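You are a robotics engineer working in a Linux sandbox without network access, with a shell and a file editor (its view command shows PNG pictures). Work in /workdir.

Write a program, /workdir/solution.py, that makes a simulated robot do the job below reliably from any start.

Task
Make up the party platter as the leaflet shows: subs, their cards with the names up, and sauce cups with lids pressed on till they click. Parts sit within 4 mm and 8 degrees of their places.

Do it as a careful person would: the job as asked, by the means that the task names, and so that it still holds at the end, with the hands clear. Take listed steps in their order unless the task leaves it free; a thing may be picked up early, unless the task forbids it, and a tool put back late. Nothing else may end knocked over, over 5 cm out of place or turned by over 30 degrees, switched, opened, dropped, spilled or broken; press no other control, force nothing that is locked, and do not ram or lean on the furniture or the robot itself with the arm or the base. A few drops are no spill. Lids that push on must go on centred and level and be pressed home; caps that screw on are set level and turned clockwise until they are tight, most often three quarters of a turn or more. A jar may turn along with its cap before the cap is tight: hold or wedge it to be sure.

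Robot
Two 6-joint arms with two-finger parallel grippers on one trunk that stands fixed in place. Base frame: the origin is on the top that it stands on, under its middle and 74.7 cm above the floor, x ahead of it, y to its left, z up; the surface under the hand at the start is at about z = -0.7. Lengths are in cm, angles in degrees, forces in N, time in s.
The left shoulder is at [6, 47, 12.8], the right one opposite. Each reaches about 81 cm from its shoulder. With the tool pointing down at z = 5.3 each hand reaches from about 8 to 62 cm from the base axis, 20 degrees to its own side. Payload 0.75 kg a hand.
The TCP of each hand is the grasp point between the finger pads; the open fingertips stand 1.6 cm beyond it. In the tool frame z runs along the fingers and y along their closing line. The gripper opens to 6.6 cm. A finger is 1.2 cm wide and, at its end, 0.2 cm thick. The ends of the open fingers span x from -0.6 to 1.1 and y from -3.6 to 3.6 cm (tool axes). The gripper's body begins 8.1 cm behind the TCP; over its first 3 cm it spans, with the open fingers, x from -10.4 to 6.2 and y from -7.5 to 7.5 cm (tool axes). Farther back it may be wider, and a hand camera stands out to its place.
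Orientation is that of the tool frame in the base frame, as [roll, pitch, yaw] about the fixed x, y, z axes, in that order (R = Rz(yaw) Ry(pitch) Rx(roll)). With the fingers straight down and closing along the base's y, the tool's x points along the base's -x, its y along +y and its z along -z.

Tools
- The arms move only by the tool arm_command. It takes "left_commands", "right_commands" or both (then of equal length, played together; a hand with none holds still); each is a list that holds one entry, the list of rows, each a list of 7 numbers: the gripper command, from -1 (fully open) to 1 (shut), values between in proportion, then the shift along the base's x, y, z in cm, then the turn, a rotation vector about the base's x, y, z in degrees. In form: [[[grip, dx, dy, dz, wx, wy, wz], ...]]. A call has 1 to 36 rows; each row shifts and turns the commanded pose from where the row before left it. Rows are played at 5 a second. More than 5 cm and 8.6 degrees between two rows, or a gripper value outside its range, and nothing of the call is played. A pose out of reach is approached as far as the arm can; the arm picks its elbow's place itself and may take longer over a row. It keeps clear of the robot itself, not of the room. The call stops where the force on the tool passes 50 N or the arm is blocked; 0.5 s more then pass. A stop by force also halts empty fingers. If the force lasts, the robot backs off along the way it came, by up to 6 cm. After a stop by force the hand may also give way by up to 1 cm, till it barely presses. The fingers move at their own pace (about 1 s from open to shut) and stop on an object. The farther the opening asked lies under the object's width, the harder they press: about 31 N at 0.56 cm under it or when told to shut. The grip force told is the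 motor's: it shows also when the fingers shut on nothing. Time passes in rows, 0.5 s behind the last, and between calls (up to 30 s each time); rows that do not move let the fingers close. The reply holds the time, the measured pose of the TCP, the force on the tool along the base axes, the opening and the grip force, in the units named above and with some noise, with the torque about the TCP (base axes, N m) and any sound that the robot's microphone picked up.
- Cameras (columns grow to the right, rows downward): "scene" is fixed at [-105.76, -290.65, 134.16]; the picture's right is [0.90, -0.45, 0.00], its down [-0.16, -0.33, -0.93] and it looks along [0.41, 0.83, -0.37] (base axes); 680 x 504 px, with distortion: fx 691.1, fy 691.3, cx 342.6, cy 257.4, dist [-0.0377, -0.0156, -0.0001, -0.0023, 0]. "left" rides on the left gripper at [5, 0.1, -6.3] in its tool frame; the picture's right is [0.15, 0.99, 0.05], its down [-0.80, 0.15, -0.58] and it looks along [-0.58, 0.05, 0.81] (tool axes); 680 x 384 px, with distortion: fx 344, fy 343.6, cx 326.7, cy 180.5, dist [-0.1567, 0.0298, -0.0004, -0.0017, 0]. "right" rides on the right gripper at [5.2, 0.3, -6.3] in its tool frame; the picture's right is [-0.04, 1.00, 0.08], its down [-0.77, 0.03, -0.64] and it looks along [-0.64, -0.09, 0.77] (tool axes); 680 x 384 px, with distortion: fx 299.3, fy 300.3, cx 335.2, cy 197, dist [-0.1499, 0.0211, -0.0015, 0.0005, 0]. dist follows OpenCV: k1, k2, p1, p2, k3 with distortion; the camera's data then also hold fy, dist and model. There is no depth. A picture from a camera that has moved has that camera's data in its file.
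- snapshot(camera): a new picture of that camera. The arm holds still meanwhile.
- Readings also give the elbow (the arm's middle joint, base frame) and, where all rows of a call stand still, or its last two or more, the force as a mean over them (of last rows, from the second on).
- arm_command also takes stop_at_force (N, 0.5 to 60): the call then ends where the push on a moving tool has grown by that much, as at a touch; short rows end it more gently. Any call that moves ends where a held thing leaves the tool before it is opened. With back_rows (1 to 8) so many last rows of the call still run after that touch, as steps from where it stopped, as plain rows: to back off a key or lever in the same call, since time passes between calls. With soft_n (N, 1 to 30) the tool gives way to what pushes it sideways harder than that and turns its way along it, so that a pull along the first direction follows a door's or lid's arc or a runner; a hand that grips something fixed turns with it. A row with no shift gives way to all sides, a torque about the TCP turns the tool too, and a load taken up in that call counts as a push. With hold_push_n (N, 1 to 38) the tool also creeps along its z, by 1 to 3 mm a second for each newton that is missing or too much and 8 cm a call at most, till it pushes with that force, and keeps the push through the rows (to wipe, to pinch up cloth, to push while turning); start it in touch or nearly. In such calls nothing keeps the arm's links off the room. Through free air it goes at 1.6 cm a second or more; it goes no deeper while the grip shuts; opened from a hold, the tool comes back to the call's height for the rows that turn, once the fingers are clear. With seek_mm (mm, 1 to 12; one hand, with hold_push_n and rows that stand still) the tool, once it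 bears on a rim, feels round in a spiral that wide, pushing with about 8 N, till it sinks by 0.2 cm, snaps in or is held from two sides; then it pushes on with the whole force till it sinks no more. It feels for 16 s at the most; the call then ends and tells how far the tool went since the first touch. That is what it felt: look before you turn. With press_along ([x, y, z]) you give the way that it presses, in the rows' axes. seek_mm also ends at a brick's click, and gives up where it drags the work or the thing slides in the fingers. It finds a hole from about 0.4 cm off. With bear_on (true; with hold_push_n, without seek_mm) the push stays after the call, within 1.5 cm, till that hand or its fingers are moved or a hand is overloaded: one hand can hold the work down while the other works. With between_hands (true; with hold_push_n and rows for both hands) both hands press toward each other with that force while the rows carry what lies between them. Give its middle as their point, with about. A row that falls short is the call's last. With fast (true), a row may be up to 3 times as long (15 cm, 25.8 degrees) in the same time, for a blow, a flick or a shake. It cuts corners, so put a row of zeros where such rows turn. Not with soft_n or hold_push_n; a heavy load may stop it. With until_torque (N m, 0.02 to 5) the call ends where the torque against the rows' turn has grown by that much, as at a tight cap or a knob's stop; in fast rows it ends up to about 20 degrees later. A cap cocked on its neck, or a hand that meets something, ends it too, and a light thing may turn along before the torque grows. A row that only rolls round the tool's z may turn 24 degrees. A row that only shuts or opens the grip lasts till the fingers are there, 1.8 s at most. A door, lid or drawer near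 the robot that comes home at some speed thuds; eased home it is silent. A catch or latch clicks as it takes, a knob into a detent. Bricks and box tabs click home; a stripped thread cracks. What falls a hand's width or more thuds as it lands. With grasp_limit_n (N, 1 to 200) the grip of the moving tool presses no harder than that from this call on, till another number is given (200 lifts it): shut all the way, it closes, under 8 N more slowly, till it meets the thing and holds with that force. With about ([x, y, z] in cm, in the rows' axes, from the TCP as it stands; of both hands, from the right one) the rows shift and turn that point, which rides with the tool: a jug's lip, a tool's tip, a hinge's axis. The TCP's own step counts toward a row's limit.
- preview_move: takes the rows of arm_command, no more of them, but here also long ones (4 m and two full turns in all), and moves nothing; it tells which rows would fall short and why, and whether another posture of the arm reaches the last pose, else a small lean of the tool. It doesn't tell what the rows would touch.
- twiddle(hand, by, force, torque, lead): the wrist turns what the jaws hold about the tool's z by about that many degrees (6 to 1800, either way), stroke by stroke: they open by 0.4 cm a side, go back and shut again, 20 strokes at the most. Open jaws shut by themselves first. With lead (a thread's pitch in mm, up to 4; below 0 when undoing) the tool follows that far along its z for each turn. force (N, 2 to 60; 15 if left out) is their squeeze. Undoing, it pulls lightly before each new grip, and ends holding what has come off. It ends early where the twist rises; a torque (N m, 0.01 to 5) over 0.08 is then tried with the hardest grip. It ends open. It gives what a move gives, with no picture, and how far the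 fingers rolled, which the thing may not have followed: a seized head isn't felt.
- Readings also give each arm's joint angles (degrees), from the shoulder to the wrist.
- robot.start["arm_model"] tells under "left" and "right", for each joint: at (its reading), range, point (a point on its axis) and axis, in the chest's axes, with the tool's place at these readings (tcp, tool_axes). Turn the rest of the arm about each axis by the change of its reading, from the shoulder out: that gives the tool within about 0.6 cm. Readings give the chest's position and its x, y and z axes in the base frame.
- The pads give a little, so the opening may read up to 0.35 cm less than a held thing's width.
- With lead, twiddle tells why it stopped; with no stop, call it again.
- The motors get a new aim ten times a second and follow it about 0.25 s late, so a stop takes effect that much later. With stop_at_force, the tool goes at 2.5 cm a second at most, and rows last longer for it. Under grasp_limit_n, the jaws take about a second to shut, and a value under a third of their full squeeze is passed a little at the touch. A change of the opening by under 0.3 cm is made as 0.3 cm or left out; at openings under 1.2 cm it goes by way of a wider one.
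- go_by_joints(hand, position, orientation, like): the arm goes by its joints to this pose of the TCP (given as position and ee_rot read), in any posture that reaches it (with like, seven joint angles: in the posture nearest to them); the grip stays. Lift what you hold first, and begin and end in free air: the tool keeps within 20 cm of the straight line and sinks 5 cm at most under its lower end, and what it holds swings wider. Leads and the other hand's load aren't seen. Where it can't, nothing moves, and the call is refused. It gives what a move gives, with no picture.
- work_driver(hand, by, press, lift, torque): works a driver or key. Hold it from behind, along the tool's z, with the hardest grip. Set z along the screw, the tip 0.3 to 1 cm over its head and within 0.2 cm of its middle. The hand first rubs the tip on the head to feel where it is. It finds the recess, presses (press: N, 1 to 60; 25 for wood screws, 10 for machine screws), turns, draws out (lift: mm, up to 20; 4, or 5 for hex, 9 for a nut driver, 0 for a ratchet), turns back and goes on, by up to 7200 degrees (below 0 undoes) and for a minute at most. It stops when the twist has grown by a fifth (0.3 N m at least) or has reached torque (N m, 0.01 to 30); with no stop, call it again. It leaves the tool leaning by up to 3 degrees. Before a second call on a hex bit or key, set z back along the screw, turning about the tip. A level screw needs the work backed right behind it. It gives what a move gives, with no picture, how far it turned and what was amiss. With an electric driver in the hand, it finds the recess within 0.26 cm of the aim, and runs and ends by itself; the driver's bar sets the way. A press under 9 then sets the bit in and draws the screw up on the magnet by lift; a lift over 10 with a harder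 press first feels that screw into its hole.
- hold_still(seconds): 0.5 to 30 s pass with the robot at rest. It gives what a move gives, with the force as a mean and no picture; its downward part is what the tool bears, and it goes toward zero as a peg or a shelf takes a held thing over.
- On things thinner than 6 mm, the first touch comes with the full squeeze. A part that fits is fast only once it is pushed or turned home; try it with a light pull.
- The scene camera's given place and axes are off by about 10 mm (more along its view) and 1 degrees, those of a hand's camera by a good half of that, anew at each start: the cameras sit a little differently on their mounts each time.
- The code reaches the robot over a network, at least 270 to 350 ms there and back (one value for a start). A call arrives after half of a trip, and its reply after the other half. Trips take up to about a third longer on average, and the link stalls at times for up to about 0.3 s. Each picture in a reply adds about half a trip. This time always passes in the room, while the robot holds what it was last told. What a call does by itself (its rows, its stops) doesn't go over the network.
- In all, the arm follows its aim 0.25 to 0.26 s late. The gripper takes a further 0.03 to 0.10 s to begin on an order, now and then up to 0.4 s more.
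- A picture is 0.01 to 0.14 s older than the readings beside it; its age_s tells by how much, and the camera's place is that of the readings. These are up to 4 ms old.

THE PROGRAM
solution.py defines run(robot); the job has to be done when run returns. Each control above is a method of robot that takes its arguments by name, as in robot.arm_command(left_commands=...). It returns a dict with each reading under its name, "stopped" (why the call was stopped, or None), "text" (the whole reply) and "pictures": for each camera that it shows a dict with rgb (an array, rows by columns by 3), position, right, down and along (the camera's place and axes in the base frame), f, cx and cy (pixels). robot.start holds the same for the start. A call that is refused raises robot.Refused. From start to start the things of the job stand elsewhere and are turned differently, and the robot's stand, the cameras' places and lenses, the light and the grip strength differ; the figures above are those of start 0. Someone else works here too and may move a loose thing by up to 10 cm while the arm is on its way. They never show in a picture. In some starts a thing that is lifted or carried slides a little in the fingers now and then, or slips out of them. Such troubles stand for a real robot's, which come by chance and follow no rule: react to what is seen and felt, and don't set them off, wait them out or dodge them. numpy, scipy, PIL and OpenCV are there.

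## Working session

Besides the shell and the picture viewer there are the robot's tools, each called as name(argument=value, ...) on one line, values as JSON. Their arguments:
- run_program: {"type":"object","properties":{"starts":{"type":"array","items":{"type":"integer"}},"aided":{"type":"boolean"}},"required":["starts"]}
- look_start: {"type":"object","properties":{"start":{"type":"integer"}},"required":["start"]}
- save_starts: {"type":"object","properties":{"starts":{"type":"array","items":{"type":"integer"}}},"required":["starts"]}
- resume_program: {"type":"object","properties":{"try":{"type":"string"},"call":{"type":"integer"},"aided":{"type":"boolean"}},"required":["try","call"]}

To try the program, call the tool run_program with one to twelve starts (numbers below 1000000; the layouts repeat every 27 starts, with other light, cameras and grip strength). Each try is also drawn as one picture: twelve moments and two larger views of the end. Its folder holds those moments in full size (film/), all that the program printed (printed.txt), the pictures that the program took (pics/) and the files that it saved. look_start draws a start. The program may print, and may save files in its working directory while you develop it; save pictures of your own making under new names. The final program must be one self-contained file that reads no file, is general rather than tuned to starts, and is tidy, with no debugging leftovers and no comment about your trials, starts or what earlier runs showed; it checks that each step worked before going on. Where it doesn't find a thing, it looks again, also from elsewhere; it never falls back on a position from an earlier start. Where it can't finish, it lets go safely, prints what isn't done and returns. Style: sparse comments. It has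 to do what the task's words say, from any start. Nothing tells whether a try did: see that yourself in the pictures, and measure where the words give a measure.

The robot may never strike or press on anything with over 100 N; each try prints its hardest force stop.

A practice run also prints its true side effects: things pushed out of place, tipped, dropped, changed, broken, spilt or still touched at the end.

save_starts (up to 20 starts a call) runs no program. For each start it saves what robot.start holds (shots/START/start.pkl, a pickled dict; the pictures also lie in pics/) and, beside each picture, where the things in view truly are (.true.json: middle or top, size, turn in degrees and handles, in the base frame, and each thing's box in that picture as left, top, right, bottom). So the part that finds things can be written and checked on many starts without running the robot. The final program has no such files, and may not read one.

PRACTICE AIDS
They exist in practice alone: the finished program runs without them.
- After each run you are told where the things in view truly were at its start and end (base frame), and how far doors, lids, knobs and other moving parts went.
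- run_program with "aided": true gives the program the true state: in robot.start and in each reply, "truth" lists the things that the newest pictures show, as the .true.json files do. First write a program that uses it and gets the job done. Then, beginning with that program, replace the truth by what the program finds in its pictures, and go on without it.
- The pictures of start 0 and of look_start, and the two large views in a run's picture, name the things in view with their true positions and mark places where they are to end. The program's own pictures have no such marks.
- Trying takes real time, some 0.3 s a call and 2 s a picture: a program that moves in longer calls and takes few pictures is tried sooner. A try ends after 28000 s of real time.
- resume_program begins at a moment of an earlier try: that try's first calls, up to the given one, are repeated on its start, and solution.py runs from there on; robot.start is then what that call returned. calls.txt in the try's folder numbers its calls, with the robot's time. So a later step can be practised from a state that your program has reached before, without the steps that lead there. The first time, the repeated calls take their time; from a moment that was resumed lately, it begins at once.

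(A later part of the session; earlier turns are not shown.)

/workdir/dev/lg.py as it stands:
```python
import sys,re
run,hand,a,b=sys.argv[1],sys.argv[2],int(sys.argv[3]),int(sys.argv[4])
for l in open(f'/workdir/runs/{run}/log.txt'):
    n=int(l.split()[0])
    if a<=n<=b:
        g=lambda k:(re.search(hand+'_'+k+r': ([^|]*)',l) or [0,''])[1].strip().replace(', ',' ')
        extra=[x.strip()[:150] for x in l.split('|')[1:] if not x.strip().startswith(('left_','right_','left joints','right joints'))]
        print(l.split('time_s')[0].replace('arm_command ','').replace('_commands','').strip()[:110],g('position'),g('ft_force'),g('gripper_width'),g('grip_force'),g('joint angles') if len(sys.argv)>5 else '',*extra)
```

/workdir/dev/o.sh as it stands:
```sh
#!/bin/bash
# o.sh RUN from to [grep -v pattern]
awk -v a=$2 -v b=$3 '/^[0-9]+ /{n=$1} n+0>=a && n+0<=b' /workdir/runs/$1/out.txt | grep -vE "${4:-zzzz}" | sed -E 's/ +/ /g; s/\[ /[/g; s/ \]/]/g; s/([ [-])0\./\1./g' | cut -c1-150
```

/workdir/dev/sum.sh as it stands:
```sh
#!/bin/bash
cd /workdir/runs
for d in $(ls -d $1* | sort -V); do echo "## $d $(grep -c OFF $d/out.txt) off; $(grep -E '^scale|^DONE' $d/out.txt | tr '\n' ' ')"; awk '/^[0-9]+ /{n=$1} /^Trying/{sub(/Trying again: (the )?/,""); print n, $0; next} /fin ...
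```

run_program(starts=[108,113,115,117,120,121,122,123,125,128,129,132], aided=true)

```text
start 108: the program ran to its end; ended at 1514 s after 722 calls; force stops 0; side effects: none; picture: runs/039_start108/film.png
truly, at the start (base frame, cm): party platter middle [35.4, -4.3, 0.1], turned -88.0 degrees; ham sub middle [12.6, -1.2, 1.8], turned 5.0 degrees; ham sub middle [41.7, 50.4, 1.8], turned -160.0 degrees; ham card middle [41.7, -28.9, 3.6], turned -102.0 degrees; turkey sub middle [31.3, 20.2, 3.0], turned 2.0 degrees; turkey sub middle [41.3, 20.1, 3.0], turned 88.0 degrees; turkey card middle [51.0, -30.9, 3.6], turned -102.0 degrees; veggie sub middle [43.7, 31.0, 3.0], turned 176.0 degrees; veggie sub middle [24.3, 34.8, 3.0], turned 32.0 degrees; veggie card middle [46.3, -29.9, 3.6], turned -102.0 degrees; marinara sauce cup middle [28.2, -60.7, 1.0], turned -17.0 degrees; garlic sauce cup middle [19.7, -35.0, 1.0], turned -59.0 degrees; pesto sauce cup middle [17.9, -9.0, 1.0], turned -93.0 degrees; honey mustard sauce cup middle [18.8, -26.7, 1.0], turned -168.0 degrees; sauce lid middle [25.4, -48.9, -0.2], turned -170.0 degrees; sauce lid middle [59.9, -48.9, -0.2], turned 13.0 degrees
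truly, at the end (base frame, cm): party platter middle [35.4, -4.4, 0.1], turned -88.0 degrees; ham sub middle [41.2, 6.1, 2.2], turned -88.0 degrees; ham sub middle [33.7, 5.8, 2.2], turned 91.0 degrees; ham card middle [46.2, 6.3, 3.6], turned 92.0 degrees; turkey sub middle [41.5, -4.1, 2.2], turned 92.0 degrees; turkey sub middle [34.2, -4.3, 2.2], turned 92.0 degrees; turkey card middle [46.5, -4.1, 3.6], turned 92.0 degrees; veggie sub middle [34.5, -14.9, 2.2], turned -88.0 degrees; veggie sub middle [41.7, -14.4, 2.2], turned -88.0 degrees; veggie card middle [46.7, -14.4, 3.6], turned -88.0 degrees; marinara sauce cup middle [25.9, 6.9, 1.5], turned 0.0 degrees; garlic sauce cup middle [26.5, -0.7, 1.5], turned -11.0 degrees; pesto sauce cup middle [26.5, -8.6, 1.5], turned -105.0 degrees; honey mustard sauce cup middle [26.8, -16.3, 1.5], turned 179.0 degrees; sauce lid middle [26.8, -16.3, 3.1], turned -78.0 degrees; sauce lid middle [25.9, 6.9, 3.1], turned 88.0 degrees
The platter is made up.

start 113: the program ran to its end; ended at 1432 s after 696 calls; force stops 0; side effects: none; picture: runs/039_start113/film.png
truly, at the start (base frame, cm): party platter middle [32.7, -4.6, 0.6], turned -96.0 degrees; ham sub middle [12.0, 1.6, 2.2], turned -90.0 degrees; ham sub middle [43.2, 31.4, 3.4], turned 68.0 degrees; ham card middle [45.8, -27.9, 4.0], turned 91.0 degrees; turkey sub middle [51.7, 28.5, 2.9], turned -11.0 degrees; turkey sub middle [40.7, 19.6, 3.4], turned 49.0 degrees; turkey card middle [41.1, -27.9, 4.0], turned 91.0 degrees; veggie sub middle [33.8, 30.5, 3.4], turned -125.0 degrees; veggie sub middle [23.4, 26.7, 3.4], turned 106.0 degrees; veggie card middle [36.4, -28.0, 4.0], turned 91.0 degrees; marinara sauce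 cup middle [33.3, -49.2, 1.5], turned 10.0 degrees; pesto sauce cup middle [2.2, -12.1, 1.5], turned -104.0 degrees; honey mustard sauce cup middle [25.8, -26.5, 1.5], turned -84.0 degrees; sauce lid middle [20.7, -53.5, 0.2], turned 96.0 degrees; sauce lid middle [22.9, -39.5, 0.2], turned 34.0 degrees; sauce lid middle [55.2, -27.5, 0.2], turned -118.0 degrees
truly, at the end (base frame, cm): party platter middle [32.7, -4.6, 0.6], turned -96.0 degrees; ham sub middle [39.9, 4.9, 2.6], turned -96.0 degrees; ham sub middle [32.6, 5.7, 2.6], turned -95.0 degrees; ham card middle [44.8, 4.4, 4.0], turned -96.0 degrees; turkey sub middle [31.4, -4.4, 2.6], turned -97.0 degrees; turkey sub middle [38.7, -5.3, 2.6], turned 84.0 degrees; turkey card middle [43.7, -5.9, 4.0], turned -96.0 degrees; veggie sub middle [37.7, -15.4, 2.6], turned 84.0 degrees; veggie sub middle [30.3, -14.7, 2.6], turned -96.0 degrees; veggie card middle [42.6, -15.9, 4.0], turned 84.0 degrees; marinara sauce cup middle [25.0, 7.9, 1.9], turned 48.0 degrees; garlic sauce cup middle [24.1, 0.3, 1.9], turned -98.0 degrees; pesto sauce cup middle [23.5, -7.6, 1.9], turned -126.0 degrees; honey mustard sauce cup middle [22.6, -15.0, 1.9], turned -97.0 degrees; sauce lid middle [22.6, -15.0, 3.5], turned 171.0 degrees; sauce lid middle [24.1, 0.3, 3.5], turned 38.0 degrees
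The platter is made up.

start 115: the program ran to its end; ended at 1759 s after 921 calls; force stops 0; side effects: none; picture: runs/039_start115/film.png
truly, at the start (base frame, cm): party platter middle [40.6, -14.3, 0.7], turned -86.0 degrees; ham sub middle [21.4, 31.9, 3.4], turned 107.0 degrees; ham sub middle [32.0, 12.4, 3.4], turned 38.0 degrees; ham card middle [40.8, -38.0, 4.0], turned -110.0 degrees; turkey sub middle [20.4, 16.8, 3.4], turned -109.0 degrees; turkey sub middle [44.2, 27.3, 3.4], turned -95.0 degrees; turkey card middle [45.0, -39.5, 4.0], turned 70.0 degrees; veggie sub middle [56.5, 16.2, 2.2], turned 165.0 degrees; veggie sub middle [19.7, -2.3, 2.2], turned 111.0 degrees; veggie card middle [49.3, -41.1, 4.0], turned -110.0 degrees; marinara sauce cup middle [17.9, -28.7, 1.5], turned -108.0 degrees; garlic sauce cup middle [16.3, -15.4, 1.5], turned -18.0 degrees; pesto sauce cup middle [35.4, -45.5, 1.5], turned -10.0 degrees; honey mustard sauce cup middle [33.4, -37.0, 1.5], turned 64.0 degrees; sauce lid middle [25.4, -60.8, 0.3], turned 132.0 degrees; sauce lid middle [42.7, -64.8, 0.3], turned -156.0 degrees
truly, at the end (base frame, cm): party platter middle [40.7, -14.2, 0.7], turned -86.0 degrees; ham sub middle [45.7, -4.1, 2.6], turned -86.0 degrees; ham sub middle [38.8, -4.6, 2.6], turned -86.0 degrees; ham card middle [50.9, -3.5, 4.0], turned 94.0 degrees; turkey sub middle [46.6, -13.8, 2.6], turned -86.0 degrees; turkey sub middle [39.3, -14.4, 2.6], turned -86.0 degrees; turkey card middle [51.0, -13.3, 4.0], turned 94.0 degrees; veggie sub middle [47.4, -23.5, 2.6], turned -85.0 degrees; veggie sub middle [40.2, -24.1, 2.6], turned 95.0 degrees; veggie card middle [52.1, -23.1, 4.0], turned -86.0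 degrees; marinara sauce cup middle [31.3, -4.0, 1.9], turned -136.0 degrees; garlic sauce cup middle [31.9, -11.2, 1.9], turned -52.0 degrees; pesto sauce cup middle [32.3, -18.6, 1.9], turned 16.0 degrees; honey mustard sauce cup middle [33.1, -25.9, 1.9], turned 89.0 degrees; sauce lid middle [31.3, -4.0, 3.5], turned -127.0 degrees; sauce lid middle [31.9, -11.2, 3.5], turned -62.0 degrees
The platter is made up.

start 117: the program ran to its end; ended at 1639 s after 813 calls; force stops 0; side effects: none; picture: runs/039_start117/film.png
truly, at the start (base frame, cm): party platter middle [38.1, -11.1, 0.7], turned -86.0 degrees; ham sub middle [18.0, -3.2, 2.2], turned 103.0 degrees; ham sub middle [46.7, 16.8, 3.4], turned -44.0 degrees; ham card middle [43.2, -33.4, 3.9], turned 91.0 degrees; turkey sub middle [48.3, 31.2, 2.9], turned 158.0 degrees; turkey sub middle [30.5, 18.4, 3.4], turned -14.0 degrees; turkey card middle [47.7, -33.3, 3.9], turned 91.0 degrees; veggie sub middle [14.3, 23.0, 2.2], turned 133.0 degrees; veggie sub middle [20.0, 38.1, 3.0], turned -17.0 degrees; veggie card middle [52.2, -33.2, 3.9], turned 91.0 degrees; garlic sauce cup middle [16.4, -14.4, 1.5], turned 14.0 degrees; pesto sauce cup middle [23.1, -59.3, 1.5], turned -53.0 degrees; honey mustard sauce cup middle [17.1, -23.2, 1.5], turned 72.0 degrees; sauce lid middle [31.2, -59.5, 0.3], turned 40.0 degrees; sauce lid middle [62.0, -33.3, 0.3], turned -86.0 degrees; sauce lid middle [40.8, -49.3, 0.3], turned -135.0 degrees
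truly, at the end (base frame, cm): party platter middle [38.2, -11.1, 0.6], turned -87.0 degrees; ham sub middle [43.4, -1.1, 2.6], turned -87.0 degrees; ham sub middle [36.5, -1.3, 2.6], turned -87.0 degrees; ham card middle [48.2, -0.6, 3.9], turned -86.0 degrees; turkey sub middle [44.1, -10.7, 2.6], turned 93.0 degrees; turkey sub middle [37.1, -11.0, 2.6], turned 94.0 degrees; turkey card middle [49.0, -10.5, 3.9], turned -87.0 degrees; veggie sub middle [44.6, -20.5, 2.6], turned 94.0 degrees; veggie sub middle [37.7, -20.9, 2.6], turned -87.0 degrees; veggie card middle [49.3, -20.1, 3.9], turned 93.0 degrees; marinara sauce cup middle [29.3, -0.4, 1.9], turned 129.0 degrees; garlic sauce cup middle [29.6, -7.9, 1.9], turned -20.0 degrees; pesto sauce cup middle [30.2, -15.1, 1.9], turned 24.0 degrees; honey mustard sauce cup middle [30.5, -22.6, 1.9], turned 61.0 degrees; sauce lid middle [30.5, -22.6, 3.5], turned -178.0 degrees; sauce lid middle [29.6, -7.9, 3.5], turned 119.0 degrees
The platter is made up.

start 120: the program ran to its end; ended at 1501 s after 712 calls; force stops 0; side effects: none; picture: runs/039_start120/film.png
truly, at the start (base frame, cm): party platter middle [37.2, 4.8, 0.0], turned -88.0 degrees; ham sub middle [28.9, 36.7, 2.9], turned 84.0 degrees; ham sub middle [43.8, 36.4, 2.9], turned -76.0 degrees; ham card middle [44.3, -20.0, 3.5], turned 84.0 degrees; turkey sub middle [34.6, 28.3, 2.9], turned 77.0 degrees; turkey sub middle [53.2, 38.9, 2.1], turned 64.0 degrees; turkey card middle [49.0, -20.4, 3.5], turned 84.0 degrees; veggie sub middle [25.2, 26.8, 2.9], turned 37.0 degrees; veggie sub middle [14.8, 28.4, 1.7], turned -38.0 degrees; veggie card middle [39.6, -19.5, 3.5], turned 84.0 degrees; marinara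 sauce cup middle [29.3, -25.5, 0.9], turned -132.0 degrees; garlic sauce cup middle [29.0, -45.5, 0.9], turned -79.0 degrees; pesto sauce cup middle [13.2, -0.8, 0.9], turned -169.0 degrees; honey mustard sauce cup middle [15.9, -13.5, 0.9], turned 70.0 degrees; sauce lid middle [21.9, -37.5, -0.4], turned -86.0 degrees; sauce lid middle [34.7, -32.1, -0.4], turned -89.0 degrees
truly, at the end (base frame, cm): party platter middle [37.2, 4.8, 0.0], turned -88.0 degrees; ham sub middle [35.5, 15.1, 2.1], turned 92.0 degrees; ham sub middle [42.9, 15.3, 2.1], turned -88.0 degrees; ham card middle [47.9, 15.5, 3.5], turned 92.0 degrees; turkey sub middle [43.4, 4.9, 2.1], turned -88.0 degrees; turkey sub middle [35.9, 4.8, 2.1], turned -89.0 degrees; turkey card middle [48.3, 5.1, 3.5], turned 92.0 degrees; veggie sub middle [36.4, -5.6, 2.1], turned 91.0 degrees; veggie sub middle [43.4, -5.4, 2.1], turned 91.0 degrees; veggie card middle [48.6, -5.2, 3.5], turned -89.0 degrees; marinara sauce cup middle [27.9, 16.2, 1.3], turned 58.0 degrees; garlic sauce cup middle [28.3, 8.5, 1.3], turned -32.0 degrees; pesto sauce cup middle [28.4, 0.5, 1.3], turned -130.0 degrees; honey mustard sauce cup middle [28.7, -7.0, 1.3], turned 34.0 degrees; sauce lid middle [27.9, 16.2, 3.0], turned 133.0 degrees; sauce lid middle [28.7, -7.0, 3.0], turned -71.0 degrees
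The platter is made up.

start 121: the program ran to its end; ended at 727 s after 343 calls; force stops 5, the hardest at 66 N; side effects: none; picture: runs/039_start121/film.png
truly, at the start (base frame, cm): party platter middle [38.6, 0.7, 0.3], turned -96.0 degrees; ham sub middle [19.3, 28.3, 1.9], turned 158.0 degrees; ham sub middle [57.5, 36.5, 1.9], turned -118.0 degrees; ham card middle [38.5, -26.0, 3.7], turned -119.0 degrees; turkey sub middle [29.0, 43.0, 3.2], turned 105.0 degrees; turkey sub middle [34.0, 26.8, 3.2], turned -91.0 degrees; turkey card middle [46.6, -30.5, 3.7], turned 61.0 degrees; veggie sub middle [58.4, 27.4, 1.9], turned -10.0 degrees; veggie sub middle [42.2, 38.2, 3.2], turned 31.0 degrees; veggie card middle [42.5, -28.2, 3.7], turned -119.0 degrees; marinara sauce cup middle [27.4, -35.4, 1.2], turned 38.0 degrees; garlic sauce cup middle [13.5, -12.0, 1.2], turned 147.0 degrees; pesto sauce cup middle [20.1, -25.2, 1.2], turned -8.0 degrees; honey mustard sauce cup middle [10.9, 1.1, 1.2], turned -113.0 degrees; sauce lid middle [28.1, -20.9, -0.1], turned 92.0 degrees; sauce lid middle [40.2, -45.1, -0.1], turned 52.0 degrees
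truly, at the end (base frame, cm): party platter middle [39.0, -0.4, 0.3], turned -97.0 degrees; ham sub middle [39.0, 9.7, 2.3], turned 83.0 degrees; ham sub middle [46.1, 8.8, 2.3], turned 83.0 degrees; ham card middle [38.5, -26.0, 3.7], turned -119.0 degrees; turkey sub middle [45.1, -1.3, 2.3], turned -97.0 degrees; turkey sub middle [37.8, -0.1, 2.3], turned -97.0 degrees; turkey card middle [46.6, -30.5, 3.7], turned 61.0 degrees; veggie sub middle [58.4, 27.4, 1.9], turned -10.0 degrees; veggie sub middle [36.2, -10.5, 3.0], turned -100.0 degrees; veggie card middle [42.5, -28.2, 3.7], turned -119.0 degrees; marinara sauce cup middle [27.4, -35.4, 1.2], turned 38.0 degrees; garlic sauce cup middle [13.5, -12.0, 1.2], turned 147.0 degrees; pesto sauce cup middle [20.1, -25.2, 1.2], turned -8.0 degrees; honey mustard sauce cup middle [10.9, 1.1, 1.2], turned -113.0 degrees; sauce lid middle [28.1, -20.9, -0.1], turned 92.0 degrees; sauce lid middle [40.2, -45.1, -0.1], turned 52.0 degrees
Not done: veggie sub, veggie sub, ham card, turkey card, veggie card,

start 122: the program ran to its end; ended at 1381 s after 610 calls; force stops 0; side effects: none; picture: runs/039_start122/film.png
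truly, at the start (base frame, cm): party platter middle [39.6, 10.5, 0.4], turned -97.0 degrees; ham sub middle [33.0, 39.5, 3.4], turned -95.0 degrees; ham sub middle [42.6, 47.5, 3.4], turned -96.0 degrees; ham card middle [39.8, -15.4, 4.0], turned -111.0 degrees; turkey sub middle [30.6, 53.4, 3.4], turned -54.0 degrees; turkey sub middle [53.2, 41.1, 3.4], turned 0.0 degrees; turkey card middle [44.3, -17.1, 4.0], turned -111.0 degrees; veggie sub middle [53.5, 31.9, 3.4], turned 81.0 degrees; veggie sub middle [20.1, 33.2, 2.1], turned -158.0 degrees; veggie card middle [48.8, -18.8, 4.0], turned 69.0 degrees; marinara sauce cup middle [1.6, -20.0, 1.3], turned 162.0 degrees; garlic sauce cup middle [25.3, -13.1, 1.3], turned -174.0 degrees; pesto sauce cup middle [14.0, -8.7, 1.3], turned 98.0 degrees; honey mustard sauce cup middle [32.0, -28.4, 1.3], turned 77.0 degrees; sauce lid middle [15.9, -35.3, 0.0], turned -99.0 degrees; sauce lid middle [22.0, -27.9, 0.0], turned 97.0 degrees
truly, at the end (base frame, cm): party platter middle [39.5, 10.5, 0.4], turned -97.0 degrees; ham sub middle [39.5, 21.2, 2.5], turned -97.0 degrees; ham sub middle [47.1, 20.3, 2.5], turned 83.0 degrees; ham card middle [51.9, 19.6, 4.0], turned -97.0 degrees; turkey sub middle [45.8, 9.8, 2.5], turned -97.0 degrees; turkey sub middle [38.4, 10.6, 2.5], turned -97.0 degrees; turkey card middle [50.9, 9.2, 4.0], turned -97.0 degrees; veggie sub middle [36.9, 0.2, 2.5], turned 83.0 degrees; veggie sub middle [44.3, -0.9, 2.5], turned -97.0 degrees; veggie card middle [49.9, -1.4, 4.0], turned 83.0 degrees; marinara sauce cup middle [1.6, -20.0, 1.3], turned 162.0 degrees; garlic sauce cup middle [25.3, -13.1, 1.3], turned -174.0 degrees; pesto sauce cup middle [14.0, -8.7, 1.3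], turned 98.0 degrees; honey mustard sauce cup middle [32.0, -28.4, 1.3], turned 77.0 degrees; sauce lid middle [15.9, -35.3, 0.0], turned -99.0 degrees; sauce lid middle [46.3, -41.8, 0.0], turned 37.0 degrees
Not done: marinara cup, garlic cup, pesto cup, honey mustard cup, lid

start 123: the program ran to its end; ended at 1796 s after 913 calls; force stops 0; side effects: none; picture: runs/039_start123/film.png
truly, at the start (base frame, cm): party platter middle [37.0, 12.2, 0.5], turned -92.0 degrees; ham sub middle [36.1, 53.1, 3.3], turned -170.0 degrees; ham sub middle [20.4, 34.3, 2.9], turned 159.0 degrees; ham card middle [55.5, -14.5, 3.8], turned 96.0 degrees; turkey sub middle [17.7, 15.4, 2.1], turned -144.0 degrees; turkey sub middle [25.0, 52.7, 3.3], turned -112.0 degrees; turkey card middle [51.0, -15.0, 3.8], turned 96.0 degrees; veggie sub middle [55.8, 42.7, 2.7], turned -22.0 degrees; veggie sub middle [30.3, 38.0, 3.3], turned -71.0 degrees; veggie card middle [46.5, -15.5, 3.8], turned 96.0 degrees; marinara sauce cup middle [33.6, -22.2, 1.4], turned 52.0 degrees; garlic sauce cup middle [31.7, -15.8, 1.4], turned -71.0 degrees; pesto sauce cup middle [10.3, 1.0, 1.4], turned -43.0 degrees; sauce lid middle [9.6, -26.9, 0.2], turned 39.0 degrees; sauce lid middle [63.3, -17.6, 0.2], turned 26.0 degrees; sauce lid middle [44.2, -33.5, 0.2], turned -134.0 degrees
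truly, at the end (base frame, cm): party platter middle [36.6, 11.8, 0.5], turned -93.0 degrees; ham sub middle [35.9, 21.8, 2.5], turned 88.0 degrees; ham sub middle [42.9, 21.4, 2.5], turned 88.0 degrees; ham card middle [47.4, 21.2, 3.8], turned 87.0 degrees; turkey sub middle [35.4, 11.8, 2.5], turned -92.0 degrees; turkey sub middle [42.4, 11.5, 2.5], turned -92.0 degrees; turkey card middle [47.2, 11.3, 3.8], turned 87.0 degrees; veggie sub middle [34.9, 2.1, 2.5], turned 88.0 degrees; veggie sub middle [41.9, 1.9, 2.5], turned -92.0 degrees; veggie card middle [47.1, 1.4, 3.8], turned 87.0 degrees; marinara sauce cup middle [28.6, 23.4, 1.8], turned 109.0 degrees; garlic sauce cup middle [28.3, 15.8, 1.8], turned 111.0 degrees; pesto sauce cup middle [27.7, 8.6, 1.8], turned -45.0 degrees; honey mustard sauce cup middle [27.6, 1.0, 1.8], turned 34.0 degrees; sauce lid middle [28.3, 15.8, 3.4], turned -144.0 degrees; sauce lid middle [27.6, 1.0, 3.4], turned -173.0 degrees
The platter is made up.

start 125: the program ran to its end; ended at 1524 s after 759 calls; force stops 0; side effects: none; picture: runs/039_start125/film.png
truly, at the start (base frame, cm): party platter middle [37.7, -2.7, 0.3], turned -107.0 degrees; ham sub middle [15.3, 23.1, 1.7], turned 159.0 degrees; ham sub middle [21.6, 35.1, 2.9], turned 168.0 degrees; ham card middle [52.0, -28.9, 3.3], turned 111.0 degrees; turkey sub middle [32.7, 44.9, 2.9], turned -17.0 degrees; turkey sub middle [45.1, 28.4, 2.9], turned 168.0 degrees; turkey card middle [44.2, -31.9, 3.3], turned -69.0 degrees; veggie sub middle [19.3, 10.4, 1.7], turned 144.0 degrees; veggie card middle [48.1, -30.4, 3.3], turned -69.0 degrees; marinara sauce cup middle [13.8, -15.4, 1.1], turned 115.0 degrees;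 garlic sauce cup middle [22.6, -44.0, 1.1], turned 165.0 degrees; pesto sauce cup middle [42.5, -40.9, 1.1], turned -120.0 degrees; honey mustard sauce cup middle [34.9, -41.6, 1.1], turned 74.0 degrees; sauce lid middle [30.2, -34.9, -0.1], turned 159.0 degrees; sauce lid middle [19.2, -25.5, -0.1], turned 93.0 degrees; sauce lid middle [62.2, -25.2, -0.1], turned -115.0 degrees
truly, at the end (base frame, cm): party platter middle [37.6, -2.8, 0.3], turned -107.0 degrees; ham sub middle [39.2, 6.3, 2.1], turned 73.0 degrees; ham sub middle [45.3, 4.3, 2.1], turned -107.0 degrees; ham card middle [49.6, 2.9, 3.3], turned -107.0 degrees; turkey sub middle [42.8, -4.3, 2.1], turned 73.0 degrees; turkey sub middle [36.6, -2.4, 2.1], turned 73.0 degrees; turkey card middle [47.2, -5.8, 3.3], turned -107.0 degrees; veggie sub middle [40.1, -13.1, 2.1], turned 73.0 degrees; veggie sub middle [33.9, -11.1, 2.1], turned -107.0 degrees; veggie card middle [44.6, -14.5, 3.3], turned 73.0 degrees; marinara sauce cup middle [33.0, 9.2, 1.4], turned 16.0 degrees; garlic sauce cup middle [31.3, 2.7, 1.4], turned -38.0 degrees; pesto sauce cup middle [29.1, -3.7, 1.4], turned -114.0 degrees; honey mustard sauce cup middle [27.2, -10.3, 1.4], turned -167.0 degrees; sauce lid middle [29.1, -3.7, 2.9], turned 179.0 degrees; sauce lid middle [31.3, 2.7, 2.9], turned 61.0 degrees
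The platter is made up.

start 128: the program ran to its end; ended at 1554 s after 740 calls; force stops 0; side effects: none; picture: runs/039_start128/film.png
truly, at the start (base frame, cm): party platter middle [32.9, -8.2, 0.2], turned -88.0 degrees; ham sub middle [44.1, 20.3, 3.0], turned -176.0 degrees; ham sub middle [29.3, 42.0, 1.8], turned -167.0 degrees; ham card middle [45.5, -30.4, 3.5], turned 98.0 degrees; turkey sub middle [18.8, 15.8, 3.0], turned 54.0 degrees; turkey sub middle [46.0, 37.2, 2.6], turned 165.0 degrees; turkey card middle [49.9, -29.8, 3.5], turned 98.0 degrees; veggie sub middle [28.5, 21.7, 3.0], turned 82.0 degrees; veggie sub middle [17.2, 26.0, 3.0], turned -15.0 degrees; veggie card middle [41.1, -31.1, 3.5], turned 98.0 degrees; marinara sauce cup middle [43.2, -39.8, 1.0], turned -69.0 degrees; garlic sauce cup middle [27.9, -30.4, 1.0], turned -80.0 degrees; pesto sauce cup middle [49.4, -41.9, 1.0], turned 174.0 degrees; honey mustard sauce cup middle [10.9, -23.1, 1.0], turned -70.0 degrees; sauce lid middle [34.2, -43.2, -0.2], turned -128.0 degrees; sauce lid middle [51.4, -57.1, -0.2], turned 130.0 degrees
truly, at the end (base frame, cm): party platter middle [32.9, -8.1, 0.2], turned -88.0 degrees; ham sub middle [38.3, 1.7, 2.2], turned 92.0 degrees; ham sub middle [31.3, 1.7, 2.2], turned 92.0 degrees; ham card middle [43.0, 1.9, 3.5], turned -88.0 degrees; turkey sub middle [38.8, -7.9, 2.2], turned -88.0 degrees; turkey sub middle [31.7, -8.1, 2.2], turned 93.0 degrees; turkey card middle [43.1, -7.6, 3.5], turned 92.0 degrees; veggie sub middle [32.1, -17.7, 2.2], turned 92.0 degrees; veggie sub middle [39.0, -17.7, 2.2], turned -88.0 degrees; veggie card middle [43.6, -17.4, 3.5], turned 92.0 degrees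; marinara sauce cup middle [24.1, 2.5, 1.4], turned -6.0 degrees; garlic sauce cup middle [24.3, -4.7, 1.4], turned -62.0 degrees; pesto sauce cup middle [24.6, -12.1, 1.4], turned -154.0 degrees; honey mustard sauce cup middle [25.0, -19.5, 1.4], turned -105.0 degrees; sauce lid middle [24.3, -4.7, 3.0], turned -80.0 degrees; sauce lid middle [24.1, 2.5, 3.0], turned -160.0 degrees
The platter is made up.

start 129: the program ran to its end; ended at 1473 s after 720 calls; force stops 0; side effects: none; picture: runs/039_start129/film.png
truly, at the start (base frame, cm): party platter middle [39.5, -4.9, 0.1], turned -85.0 degrees; ham sub middle [32.5, 37.2, 2.9], turned 98.0 degrees; ham sub middle [22.9, 33.1, 2.9], turned -166.0 degrees; ham card middle [53.9, -28.8, 3.7], turned 90.0 degrees; turkey sub middle [36.7, 21.0, 2.9], turned -85.0 degrees; turkey sub middle [57.1, 28.6, 1.8], turned 57.0 degrees; turkey card middle [49.0, -28.8, 3.7], turned 90.0 degrees; veggie sub middle [46.5, 39.9, 2.9], turned 15.0 degrees; veggie sub middle [17.5, 11.5, 1.8], turned -14.0 degrees; veggie card middle [58.7, -28.8, 3.7], turned 90.0 degrees; marinara sauce cup middle [19.5, -9.3, 1.0], turned 71.0 degrees; garlic sauce cup middle [46.4, -53.1, 1.0], turned 138.0 degrees; pesto sauce cup middle [10.4, -17.6, 1.0], turned 4.0 degrees; honey mustard sauce cup middle [37.0, -41.5, 1.0], turned -113.0 degrees; sauce lid middle [59.2, -45.7, -0.3], turned 151.0 degrees; sauce lid middle [33.1, -30.6, -0.3], turned 34.0 degrees
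truly, at the end (base frame, cm): party platter middle [39.5, -4.9, 0.1], turned -85.0 degrees; ham sub middle [37.3, 5.7, 2.2], turned 95.0 degrees; ham sub middle [44.8, 6.4, 2.2], turned 95.0 degrees; ham card middle [50.1, 6.5, 3.7], turned 95.0 degrees; turkey sub middle [45.6, -4.4, 2.2], turned 95.0 degrees; turkey sub middle [38.2, -5.0, 2.2], turned 95.0 degrees; turkey card middle [50.9, -4.0, 3.7], turned -86.0 degrees; veggie sub middle [46.6, -14.8, 2.2], turned -85.0 degrees; veggie sub middle [39.0, -15.6, 2.2], turned -86.0 degrees; veggie card middle [52.0, -14.5, 3.7], turned 95.0 degrees; marinara sauce cup middle [29.3, 6.1, 1.4], turned 60.0 degrees; garlic sauce cup middle [29.9, -1.7, 1.4], turned -169.0 degrees; pesto sauce cup middle [30.6, -9.7, 1.4], turned -29.0 degrees; honey mustard sauce cup middle [31.2, -17.7, 1.4], turned -86.0 degrees; sauce lid middle [31.2, -17.7, 3.2], turned 106.0 degrees; sauce lid middle [29.3, 6.1, 3.2], turned -145.0 degrees
The platter is made up.

start 132: the program ran to its end; ended at 1559 s after 779 calls; force stops 0; side effects: none; picture: runs/039_start132/film.png
truly, at the start (base frame, cm): party platter middle [40.5, -1.2, 0.4], turned -97.0 degrees; ham sub middle [17.4, 16.4, 2.0], turned -148.0 degrees; ham sub middle [43.2, 21.4, 3.2], turned -8.0 degrees; ham card middle [50.2, -29.2, 3.7], turned 107.0 degrees; turkey sub middle [24.5, 34.9, 2.7], turned -175.0 degrees; turkey sub middle [59.4, 36.3, 2.7], turned -169.0 degrees; turkey card middle [54.5, -27.9, 3.7], turned 107.0 degrees; veggie sub middle [40.6, 37.8, 3.2], turned -171.0 degrees; veggie sub middle [31.2, 23.8, 3.2], turned -152.0 degrees; veggie card middle [45.8, -30.6, 3.7], turned 107.0 degrees;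 marinara sauce cup middle [5.6, -12.5, 1.3], turned -13.0 degrees; garlic sauce cup middle [21.8, -27.8, 1.3], turned 100.0 degrees; pesto sauce cup middle [11.5, 0.3, 1.3], turned 19.0 degrees; honey mustard sauce cup middle [29.6, -22.0, 1.3], turned -129.0 degrees; sauce lid middle [23.3, -44.5, 0.0], turned 117.0 degrees; sauce lid middle [67.7, -29.3, 0.0], turned 15.0 degrees
truly, at the end (base frame, cm): party platter middle [40.5, -1.4, 0.4], turned -98.0 degrees; ham sub middle [40.5, 8.6, 2.4], turned -97.0 degrees; ham sub middle [47.8, 7.6, 2.4], turned -98.0 degrees; ham card middle [52.7, 7.0, 3.8], turned 82.0 degrees; turkey sub middle [46.3, -2.4, 2.4], turned -98.0 degrees; turkey sub middle [39.4, -1.2, 2.4], turned 82.0 degrees; turkey card middle [51.5, -2.9, 3.7], turned -98.0 degrees; veggie sub middle [44.9, -11.9, 2.4], turned 82.0 degrees; veggie sub middle [37.9, -11.0, 2.4], turned 82.0 degrees; veggie card middle [49.8, -12.8, 3.7], turned 82.0 degrees; garlic sauce cup middle [32.3, 3.3, 1.7], turned 72.0 degrees; pesto sauce cup middle [31.4, -3.9, 1.7], turned 0.0 degrees; honey mustard sauce cup middle [30.5, -11.6, 1.7], turned -145.0 degrees; sauce lid middle [31.4, -3.9, 3.3], turned -117.0 degrees; sauce lid middle [30.5, -11.6, 3.3], turned -68.0 degrees; sauce lid middle [32.3, 3.3, 3.3], turned 27.0 degrees
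The platter is made up.
```

```bash
cd /workdir; dev/sum.sh 039 130 9
```

```text
## 039_start108 3 off; scale 0.998 17 parts DONE 722 1513.4 1686 70 
141 ham sub lies out of reach;FINAL su0.8 su0.9 su0.9 su1.6 su1.6 su1.6 ca0.2 ca1.0 ca2.2 cu1.7 cu2.1 cu1.1 cu1.1 li1.7 li77.4 li77.0 li1.1;
## 039_start113 0 off; scale 0.992 17 parts DONE 696 1431.9 1600 56 
FINAL su1.3 su0.8 su0.7 su0.9 su0.6 su1.0 ca0.3 ca1.4 ca0.6 cu1.0 cu2.2 cu0.9 cu2.1 li76.2 li2.2 li75.4 li2.1;
## 039_start115 1 off; scale 0.952 17 parts DONE 921 1758.7 1970 65 
487 ham card doesn't go into its slot;770 honey mustard cup doesn't sit right;FINAL su1.5 su1.2 su1.1 su2.3 su2.5 su0.2 ca3.2/t5 ca3.5/t5 ca1.9 cu3.3 cu1.1 cu1.9 cu1.2 li3.3 li1.1 li73.2 li1.2;
## 039_start117 2 off; scale 0.947 17 parts DONE 813 1638.4 1810 73 
141 ham sub doesn't sit right;297   !! None  True;FINAL su0.8 su1.0 su1.7 su1.9 su1.4 su1.9 ca1.9 ca2.4 ca2.1 cu1.7 cu0.7 cu3.0 cu1.9 li74.2 li0.7 li73.4 li1.9;
## 039_start120 2 off; scale 0.993 17 parts DONE 712 1500.9 1645 58 
FINAL su0.5 su1.3 su1.9 su0.6 su2.7 su1.5 ca0.8 ca0.9 ca1.5 cu1.1 cu1.8 cu1.4 cu1.1 li1.1 li78.5 li76.3 li1.1;
## 039_start121 37 off; scale 0.976 17 parts DONE 343 727.0 898 53 
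171 turkey sub wasn't gripped;208 find_again ;246   !! stopped in row 12 (right hand): the force on the tool passed its limit at 58 N (the readings are from after the stop) (ha;246 stopped in row 12 (right hand): the force on the tool passed its limit at 58 N (the readings are from after the stop) (hand on;247   !! stopped in row 6 (right hand): the force on the tool passed its limit at 59 N (the readings are from after the stop) (han;247 stopped in row 6 (right hand): the force on the tool passed its limit at 59 N (the readings are from after the stop) (hand on ;248   !! stopped in row 6 (right hand): the force on the tool passed its limit at 62 N (the readings are from after the stop) (han;248 stopped in row 6 (right hand): the force on the tool passed its limit at 62 N (the readings are from after the stop) (hand on ;249   !! stopped in row 7 (right hand): the arm was blocked (hand on the other arm); the commanded pose is now the measured one  ;
## 039_start122 10 off; scale 1.024 17 parts DONE 610 1381.1 1571 56 
509   !! stopped in row 10 (left hand): the arm was blocked (forearm on the robot's body); the commanded pose is now the measured ;510 find_again ;518   !! None  True;519 find_again ;527   !! None  True;528 find_again ;536   !! None  True;537 find_again ;538   !! None  True;
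## 039_start123 3 off; scale 0.954 17 parts DONE 913 1795.9 1999 68 
134 find_again ;194   !! stopped in row 5 (left hand): the held thing left the tool; the commanded pose is now the measured one  ;194 stopped in row 5 (left hand): the held thing left the tool; the commanded pose is now the measured one;197 find_again ;FINAL su0.7 su1.0 su0.1 su0.6 su2.4 su0.8 ca3.8/t5 ca0.7 ca3.7/t5 cu0.6 cu1.6 cu1.9 cu1.6 li75.9 li1.6 li72.8 li1.6;
## 039_start125 1 off; scale 0.88 17 parts DONE 759 1524.2 1728 63 
225 find_again ;FINAL su0.9 su0.9 su1.0 su1.0 su0.5 su0.7 ca1.3 ca2.3/t4 ca2.9/t5 cu1.6 cu2.5 cu0.8 cu1.5 li68.8 li2.5 li0.8 li69.4;
## 039_start128 0 off; scale 0.939 17 parts DONE 740 1553.7 1690 64 
FINAL su0.9 su1.7 su1.8 su0.4 su1.2 su1.4 ca0.7 ca3.1/t5 ca1.2 cu0.8 cu0.8 cu0.6 cu1.8 li0.8 li0.8 li73.6 li146.7;
## 039_start129 0 off; scale 1.029 17 parts DONE 720 1473.2 1633 65 
220 find_again ;FINAL su1.8 su1.4 su1.5 su0.1 su1.5 su1.3 ca2.0 ca1.1 ca1.3 cu1.7 cu0.8 cu0.8 cu1.8 li1.7 li78.4 li80.2 li1.8;
## 039_start132 3 off; scale 0.965 17 parts DONE 779 1558.7 1716 64 
FINAL su1.0 su1.8 su1.8 su1.1 su1.8 su0.9 ca1.5 ca3.3/t5 ca0.4 cu1.7 cu2.8 cu0.3 cu2.6 li150.2 li75.0 li0.3 li2.6;
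```

```bash
cd /workdir; dev/o.sh 039_start121 160 262 platter_in | cut -c1-190 | head -70
```

```text
161 confirm ham sub l 1 67 .93 [.04 -.02 -.11 -.48 .29 .18] | err [-.13 .17 .01] yaw 1 tilt 1/0
161 make_leg == turkey sub left cost 1.3 last True at [33.89 27.06 3.] lean 8 t 294.6
164 confirm turkey sub l 1 42 1.0 [-.11 -.07 .24 .77 1.22 .1] | err [-.41 -.02 .2] yaw 0 tilt 1/0
166 confirm turkey sub l 1 77 .92 [.06 . -.15 -1.33 2.61 -.22] | err [-.35 -.02 .05] yaw 0 tilt 4/0
171 move 10 [.05 .01 .01 . .08 .01] F [1. -1. 2.] 
Trying again: the turkey sub wasn't gripped
174 make_leg == turkey sub left cost 1.4 last True at [28.82 43.2 3.07] lean 9 t 328.5
176 confirm turkey sub l 1 42 1.0 [-.09 -.01 .14 1.32 -1.12 .05] | err [-.46 -.03 .17] yaw 1 tilt 2/0
178 confirm turkey sub l 1 84 1.0 [.05 -.02 -.1 -1.9 1.46 -.25] | err [-.41 -.04 .06] yaw 1 tilt 4/0
183 move 10 [.09 -.02 -. -.26 -.11 .17] F [. -1. 2.] 
191 check_hold turkey sub l 1 71 .87 [-.01 -.03 -.07 .25 3.04 .17] | err [-.06 .11 -.01] yaw -0 tilt 3/4
195 move OFF 1 [.24 -.12 .7 -.4 -.55 .01] F [-5. 7. -3.] 
198 move 3 [.06 -.1 .18 -.25 .07 -.02] F [1. -1. 1.] 
199 move 1 [.07 -.07 .09 -.15 .03 -.03] F [6. -7. -2.] 
200 move 3 [.17 -.12 .34 -.36 -.3 .04] F [4. -4. -.] 
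200 release w 5.07
205 confirm turkey sub l 1 66 .92 [.18 -.16 .01 .92 -.74 -.31] | err [-.01 .1 .13] yaw 0 tilt 1/0
205 make_leg == turkey sub left cost .9 last True at [33.84 26.99 3.09] lean 4 t 388.9
208 confirm turkey sub l 2 0 .0 [. . . . . .] | err [.85 -6.02 .05] yaw 0 tilt 4/0
208 find_again 
212 make_leg == turkey sub left cost .9 last True at [32.63 33.07 3.04] lean 3 t 409.6
214 confirm turkey sub l 1 42 1.0 [.14 -.06 .17 -1.64 -5.48 -.52] | err [-.22 -. .18] yaw 1 tilt 2/0
216 confirm turkey sub l 1 84 1.0 [-.08 -.04 -.15 -1.79 -4.18 .39] | err [-.3 -.04 .03] yaw 1 tilt 7/0
221 move 10 [.13 -. .15 -.17 -.39 -.04] F [. -1. 2.] 
230 check_hold turkey sub l 1 65 .8 [.02 .11 -.07 1.08 5.7 -.29] | err [-.04 .05 -.] yaw 1 tilt 6/7
237 move 5 [.1 .09 .11 .27 .22 .08] F [-. 1. 1.] 
238 move 1 [.04 .12 .15 -.08 .14 .15] F [5. -8. -2.] 
239 move 1 [.12 .07 .16 -.21 -.16 .07] F [-2. 3. -1.] 
240 move 3 [.02 .2 -.05 .43 .36 .11] F [-3. 5. -1.] 
240 release w 5.1
245 confirm turkey sub l 2 55 .74 [.01 .19 -.06 -1.62 -.37 -.01] | err [-.03 -.01 .06] yaw 1 tilt 2/0
245 make_leg == veggie sub left cost 1.9 last True at [42.07 38.56 3.] lean 17 t 472.2
246 !! stopped in row 12 (right hand): the force on the tool passed its limit at 58 N (the readings are from after the stop) (hand on the other arm); 
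Trying again: stopped in row 12 (right hand): the force on the tool passed its limit at 58 N (the readings are from after the stop) (hand on the other
246 make_leg == veggie sub left cost 1.9 last True at [42.07 38.56 3.] lean 17 t 479.5
247 !! stopped in row 6 (right hand): the force on the tool passed its limit at 59 N (the readings are from after the stop) (hand on the other arm); t
Trying again: stopped in row 6 (right hand): the force on the tool passed its limit at 59 N (the readings are from after the stop) (hand on the other 
247 make_leg == veggie sub left cost 1.9 last True at [42.07 38.56 3.] lean 17 t 481.9
248 !! stopped in row 6 (right hand): the force on the tool passed its limit at 62 N (the readings are from after the stop) (hand on the other arm); t
Trying again: stopped in row 6 (right hand): the force on the tool passed its limit at 62 N (the readings are from after the stop) (hand on the other 
248 make_leg == veggie sub left cost 1.9 last True at [42.07 38.56 3.] lean 17 t 484.2
249 !! stopped in row 7 (right hand): the arm was blocked (hand on the other arm); the commanded pose is now the measured one 
Trying again: stopped in row 7 (right hand): the arm was blocked (hand on the other arm); the commanded pose is now the measured one
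249 make_leg == veggie sub left cost 1.9 last True at [42.07 38.56 3.] lean 17 t 486.8
250 !! stopped in row 7 (right hand): the force on the tool passed its limit at 50 N (the readings are from after the stop) (hand on the other arm); t
Trying again: stopped in row 7 (right hand): the force on the tool passed its limit at 50 N (the readings are from after the stop) (hand on the other 
250 make_leg == veggie sub left cost 1.9 last True at [42.07 38.56 3.] lean 17 t 489.2
251 move OFF 15 [-3.74 3.52 .71 6.24 -.7 2.8] F [2. 2. -1.] 
252 move OFF 16 [-8.92 -9.86 2.16 -11.72 -9.64 11.76] F [4. -2. 1.] 
253 confirm veggie sub l 1 44 .96 [-.09 -.04 .06 -.32 .06 .4] | err [-.41 .11 .03] yaw 1 tilt 1/0
255 move OFF 16 [-6.83 -2.53 -.18 9.15 -7.77 5.78] F [-3. 1. -.] 
256 move OFF 1 [-4.47 .18 -.87 2.35 -5.48 4.4] F [-5. . -1.] 
257 confirm veggie sub l 1 71 .97 [.03 .03 -.02 -.57 -.7 -.26] | err [-.37 .13 .01] yaw 1 tilt 1/0
258 move OFF 9 [-4.32 -.03 -.92 2.19 -4.94 4.46] F [-5. . 1.] 
259 move OFF 1 [-3.3 .33 -1.06 .63 -4.02 2.4] F [-5. -. -.] 
260 move OFF 1 [-3.18 .34 -1.08 .42 -3.35 2.36] F [-5. -. -.] 
261 move OFF 1 [-2.93 .39 -.97 .53 -3.17 1.97] F [-5. . -1.] 
262 move 8 [-2.29 -.92 -1.28 -.01 -3.17 1.05] F [-3. 1. 1.] 
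```

```bash
cd /workdir; dev/o.sh 039_start122 500 545 platter_in | cut -c1-190 | head -40; python3 dev/lg.py 039_start122 left 507 512 j | cut -c1-250
```

```text
500 move 4 [-.04 .05 .34 .4 -.17 .13] F [-4. -3. 1.] 
502 check_hold veggie card r 1 95 .95 [-.14 -.06 -.02 -1.73 2.39 .46] | err [.14 .05 .09] yaw 0 tilt 3/3
502 release w .14
507 confirm veggie card r 3 166 .94 [.36 -.11 -.1 -.15 2.89 -.21] | err [.3 .04 -.04] yaw 1 tilt 3/5
507 make_leg == marinara cup left cost 3.7 last True at [1.95 -19.83 1.27] lean 36 t 987.7
509 !! stopped in row 10 (left hand): the arm was blocked (forearm on the robot's body); the commanded pose is now the measured one True
510 confirm marinara cup l 2 0 .0 [. . . . . .] | err [.22 -.36 .07] yaw 0 tilt 0/0
510 find_again 
515 make_leg == marinara cup left cost 3.7 last True at [2. -19.81 1.3] lean 36 t 1015.2
518 !! None True
519 confirm marinara cup l 2 0 .0 [. . . . . .] | err [.28 -.35 .1] yaw 0 tilt 0/0
519 find_again 
520 move OFF 28 [-1.65 -.26 -1.1 -.75 -.16 -.82] F [2. -1. 2.] 
524 make_leg == marinara cup left cost 3.7 last True at [2. -19.81 1.32] lean 36 t 1050.4
527 !! None True
528 confirm marinara cup l 2 0 .0 [. . . . . .] | err [.28 -.34 .12] yaw 0 tilt 0/0
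528 find_again 
529 move OFF 28 [-1.72 -.27 -.82 -.76 . -.82] F [4. -. 1.] 
533 make_leg == marinara cup left cost 3.7 last True at [2. -19.81 1.34] lean 36 t 1085.5
536 !! None True
537 confirm marinara cup l 2 0 .0 [. . . . . .] | err [.28 -.34 .15] yaw 0 tilt 0/0
537 find_again 
538 !! None True
Trying again: out of reach
538 make_leg == marinara cup left cost 3.7 last True at [2. -19.81 1.34] lean 36 t 1103.2
539 !! None True
540 confirm marinara cup l 2 0 .0 [. . . . . .] | err [.28 -.34 .15] yaw 0 tilt 0/0
540 find_again 
541 move OFF 28 [-1.82 -.22 -.93 -1.32 .08 -1.5] F [4. -1. 1.] 
545 make_leg == marinara cup left cost 3.7 last True at [2.01 -19.81 1.31] lean 36 t 1123.6
507 snapshot {'camera': 'left'} None taken     
508 {'right': (20, 0.32)} None [27.41 2.25 19.11] [-1.1 6.5 -1.5] 6.56 0.0 [71.7 18.9 0.0 74.2 -18.9 75.7 65.3] head pan, tilt: [13.3, 59.1]
509 {'left': (24, -1.0)} stopped in row 10 (left hand): the arm was blocked (forearm on the robot's body); the [10.59 -10.11 16.94] [-0.7 -9.0 1.5] 6.56 0.0 [97.1 36.4 0.0 54.7 -36.2 79.0 77.7] left hand out of reach, approached as far as the arm can
510 snapshot {'camera': 'left'} None taken     
511 {'left': (27, -1.0)} None [27.82 47.76 21.93] [4.5 -1.2 0.8] 6.56 0.0 [-5.4 -13.8 0.0 108.9 3.9 104.7 -4.1] head pan, tilt: [13.3, 59.1] stops so far: 1
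512 {'right': (20, -1.0)} None [27.8 47.79 21.94] [3.3 -0.2 2.0] 6.56 0.1 [-5.5 -13.8 0.0 108.9 3.8 104.7 -4.2] head pan, tilt: [13.3, 59.1] stops so far: 1
```

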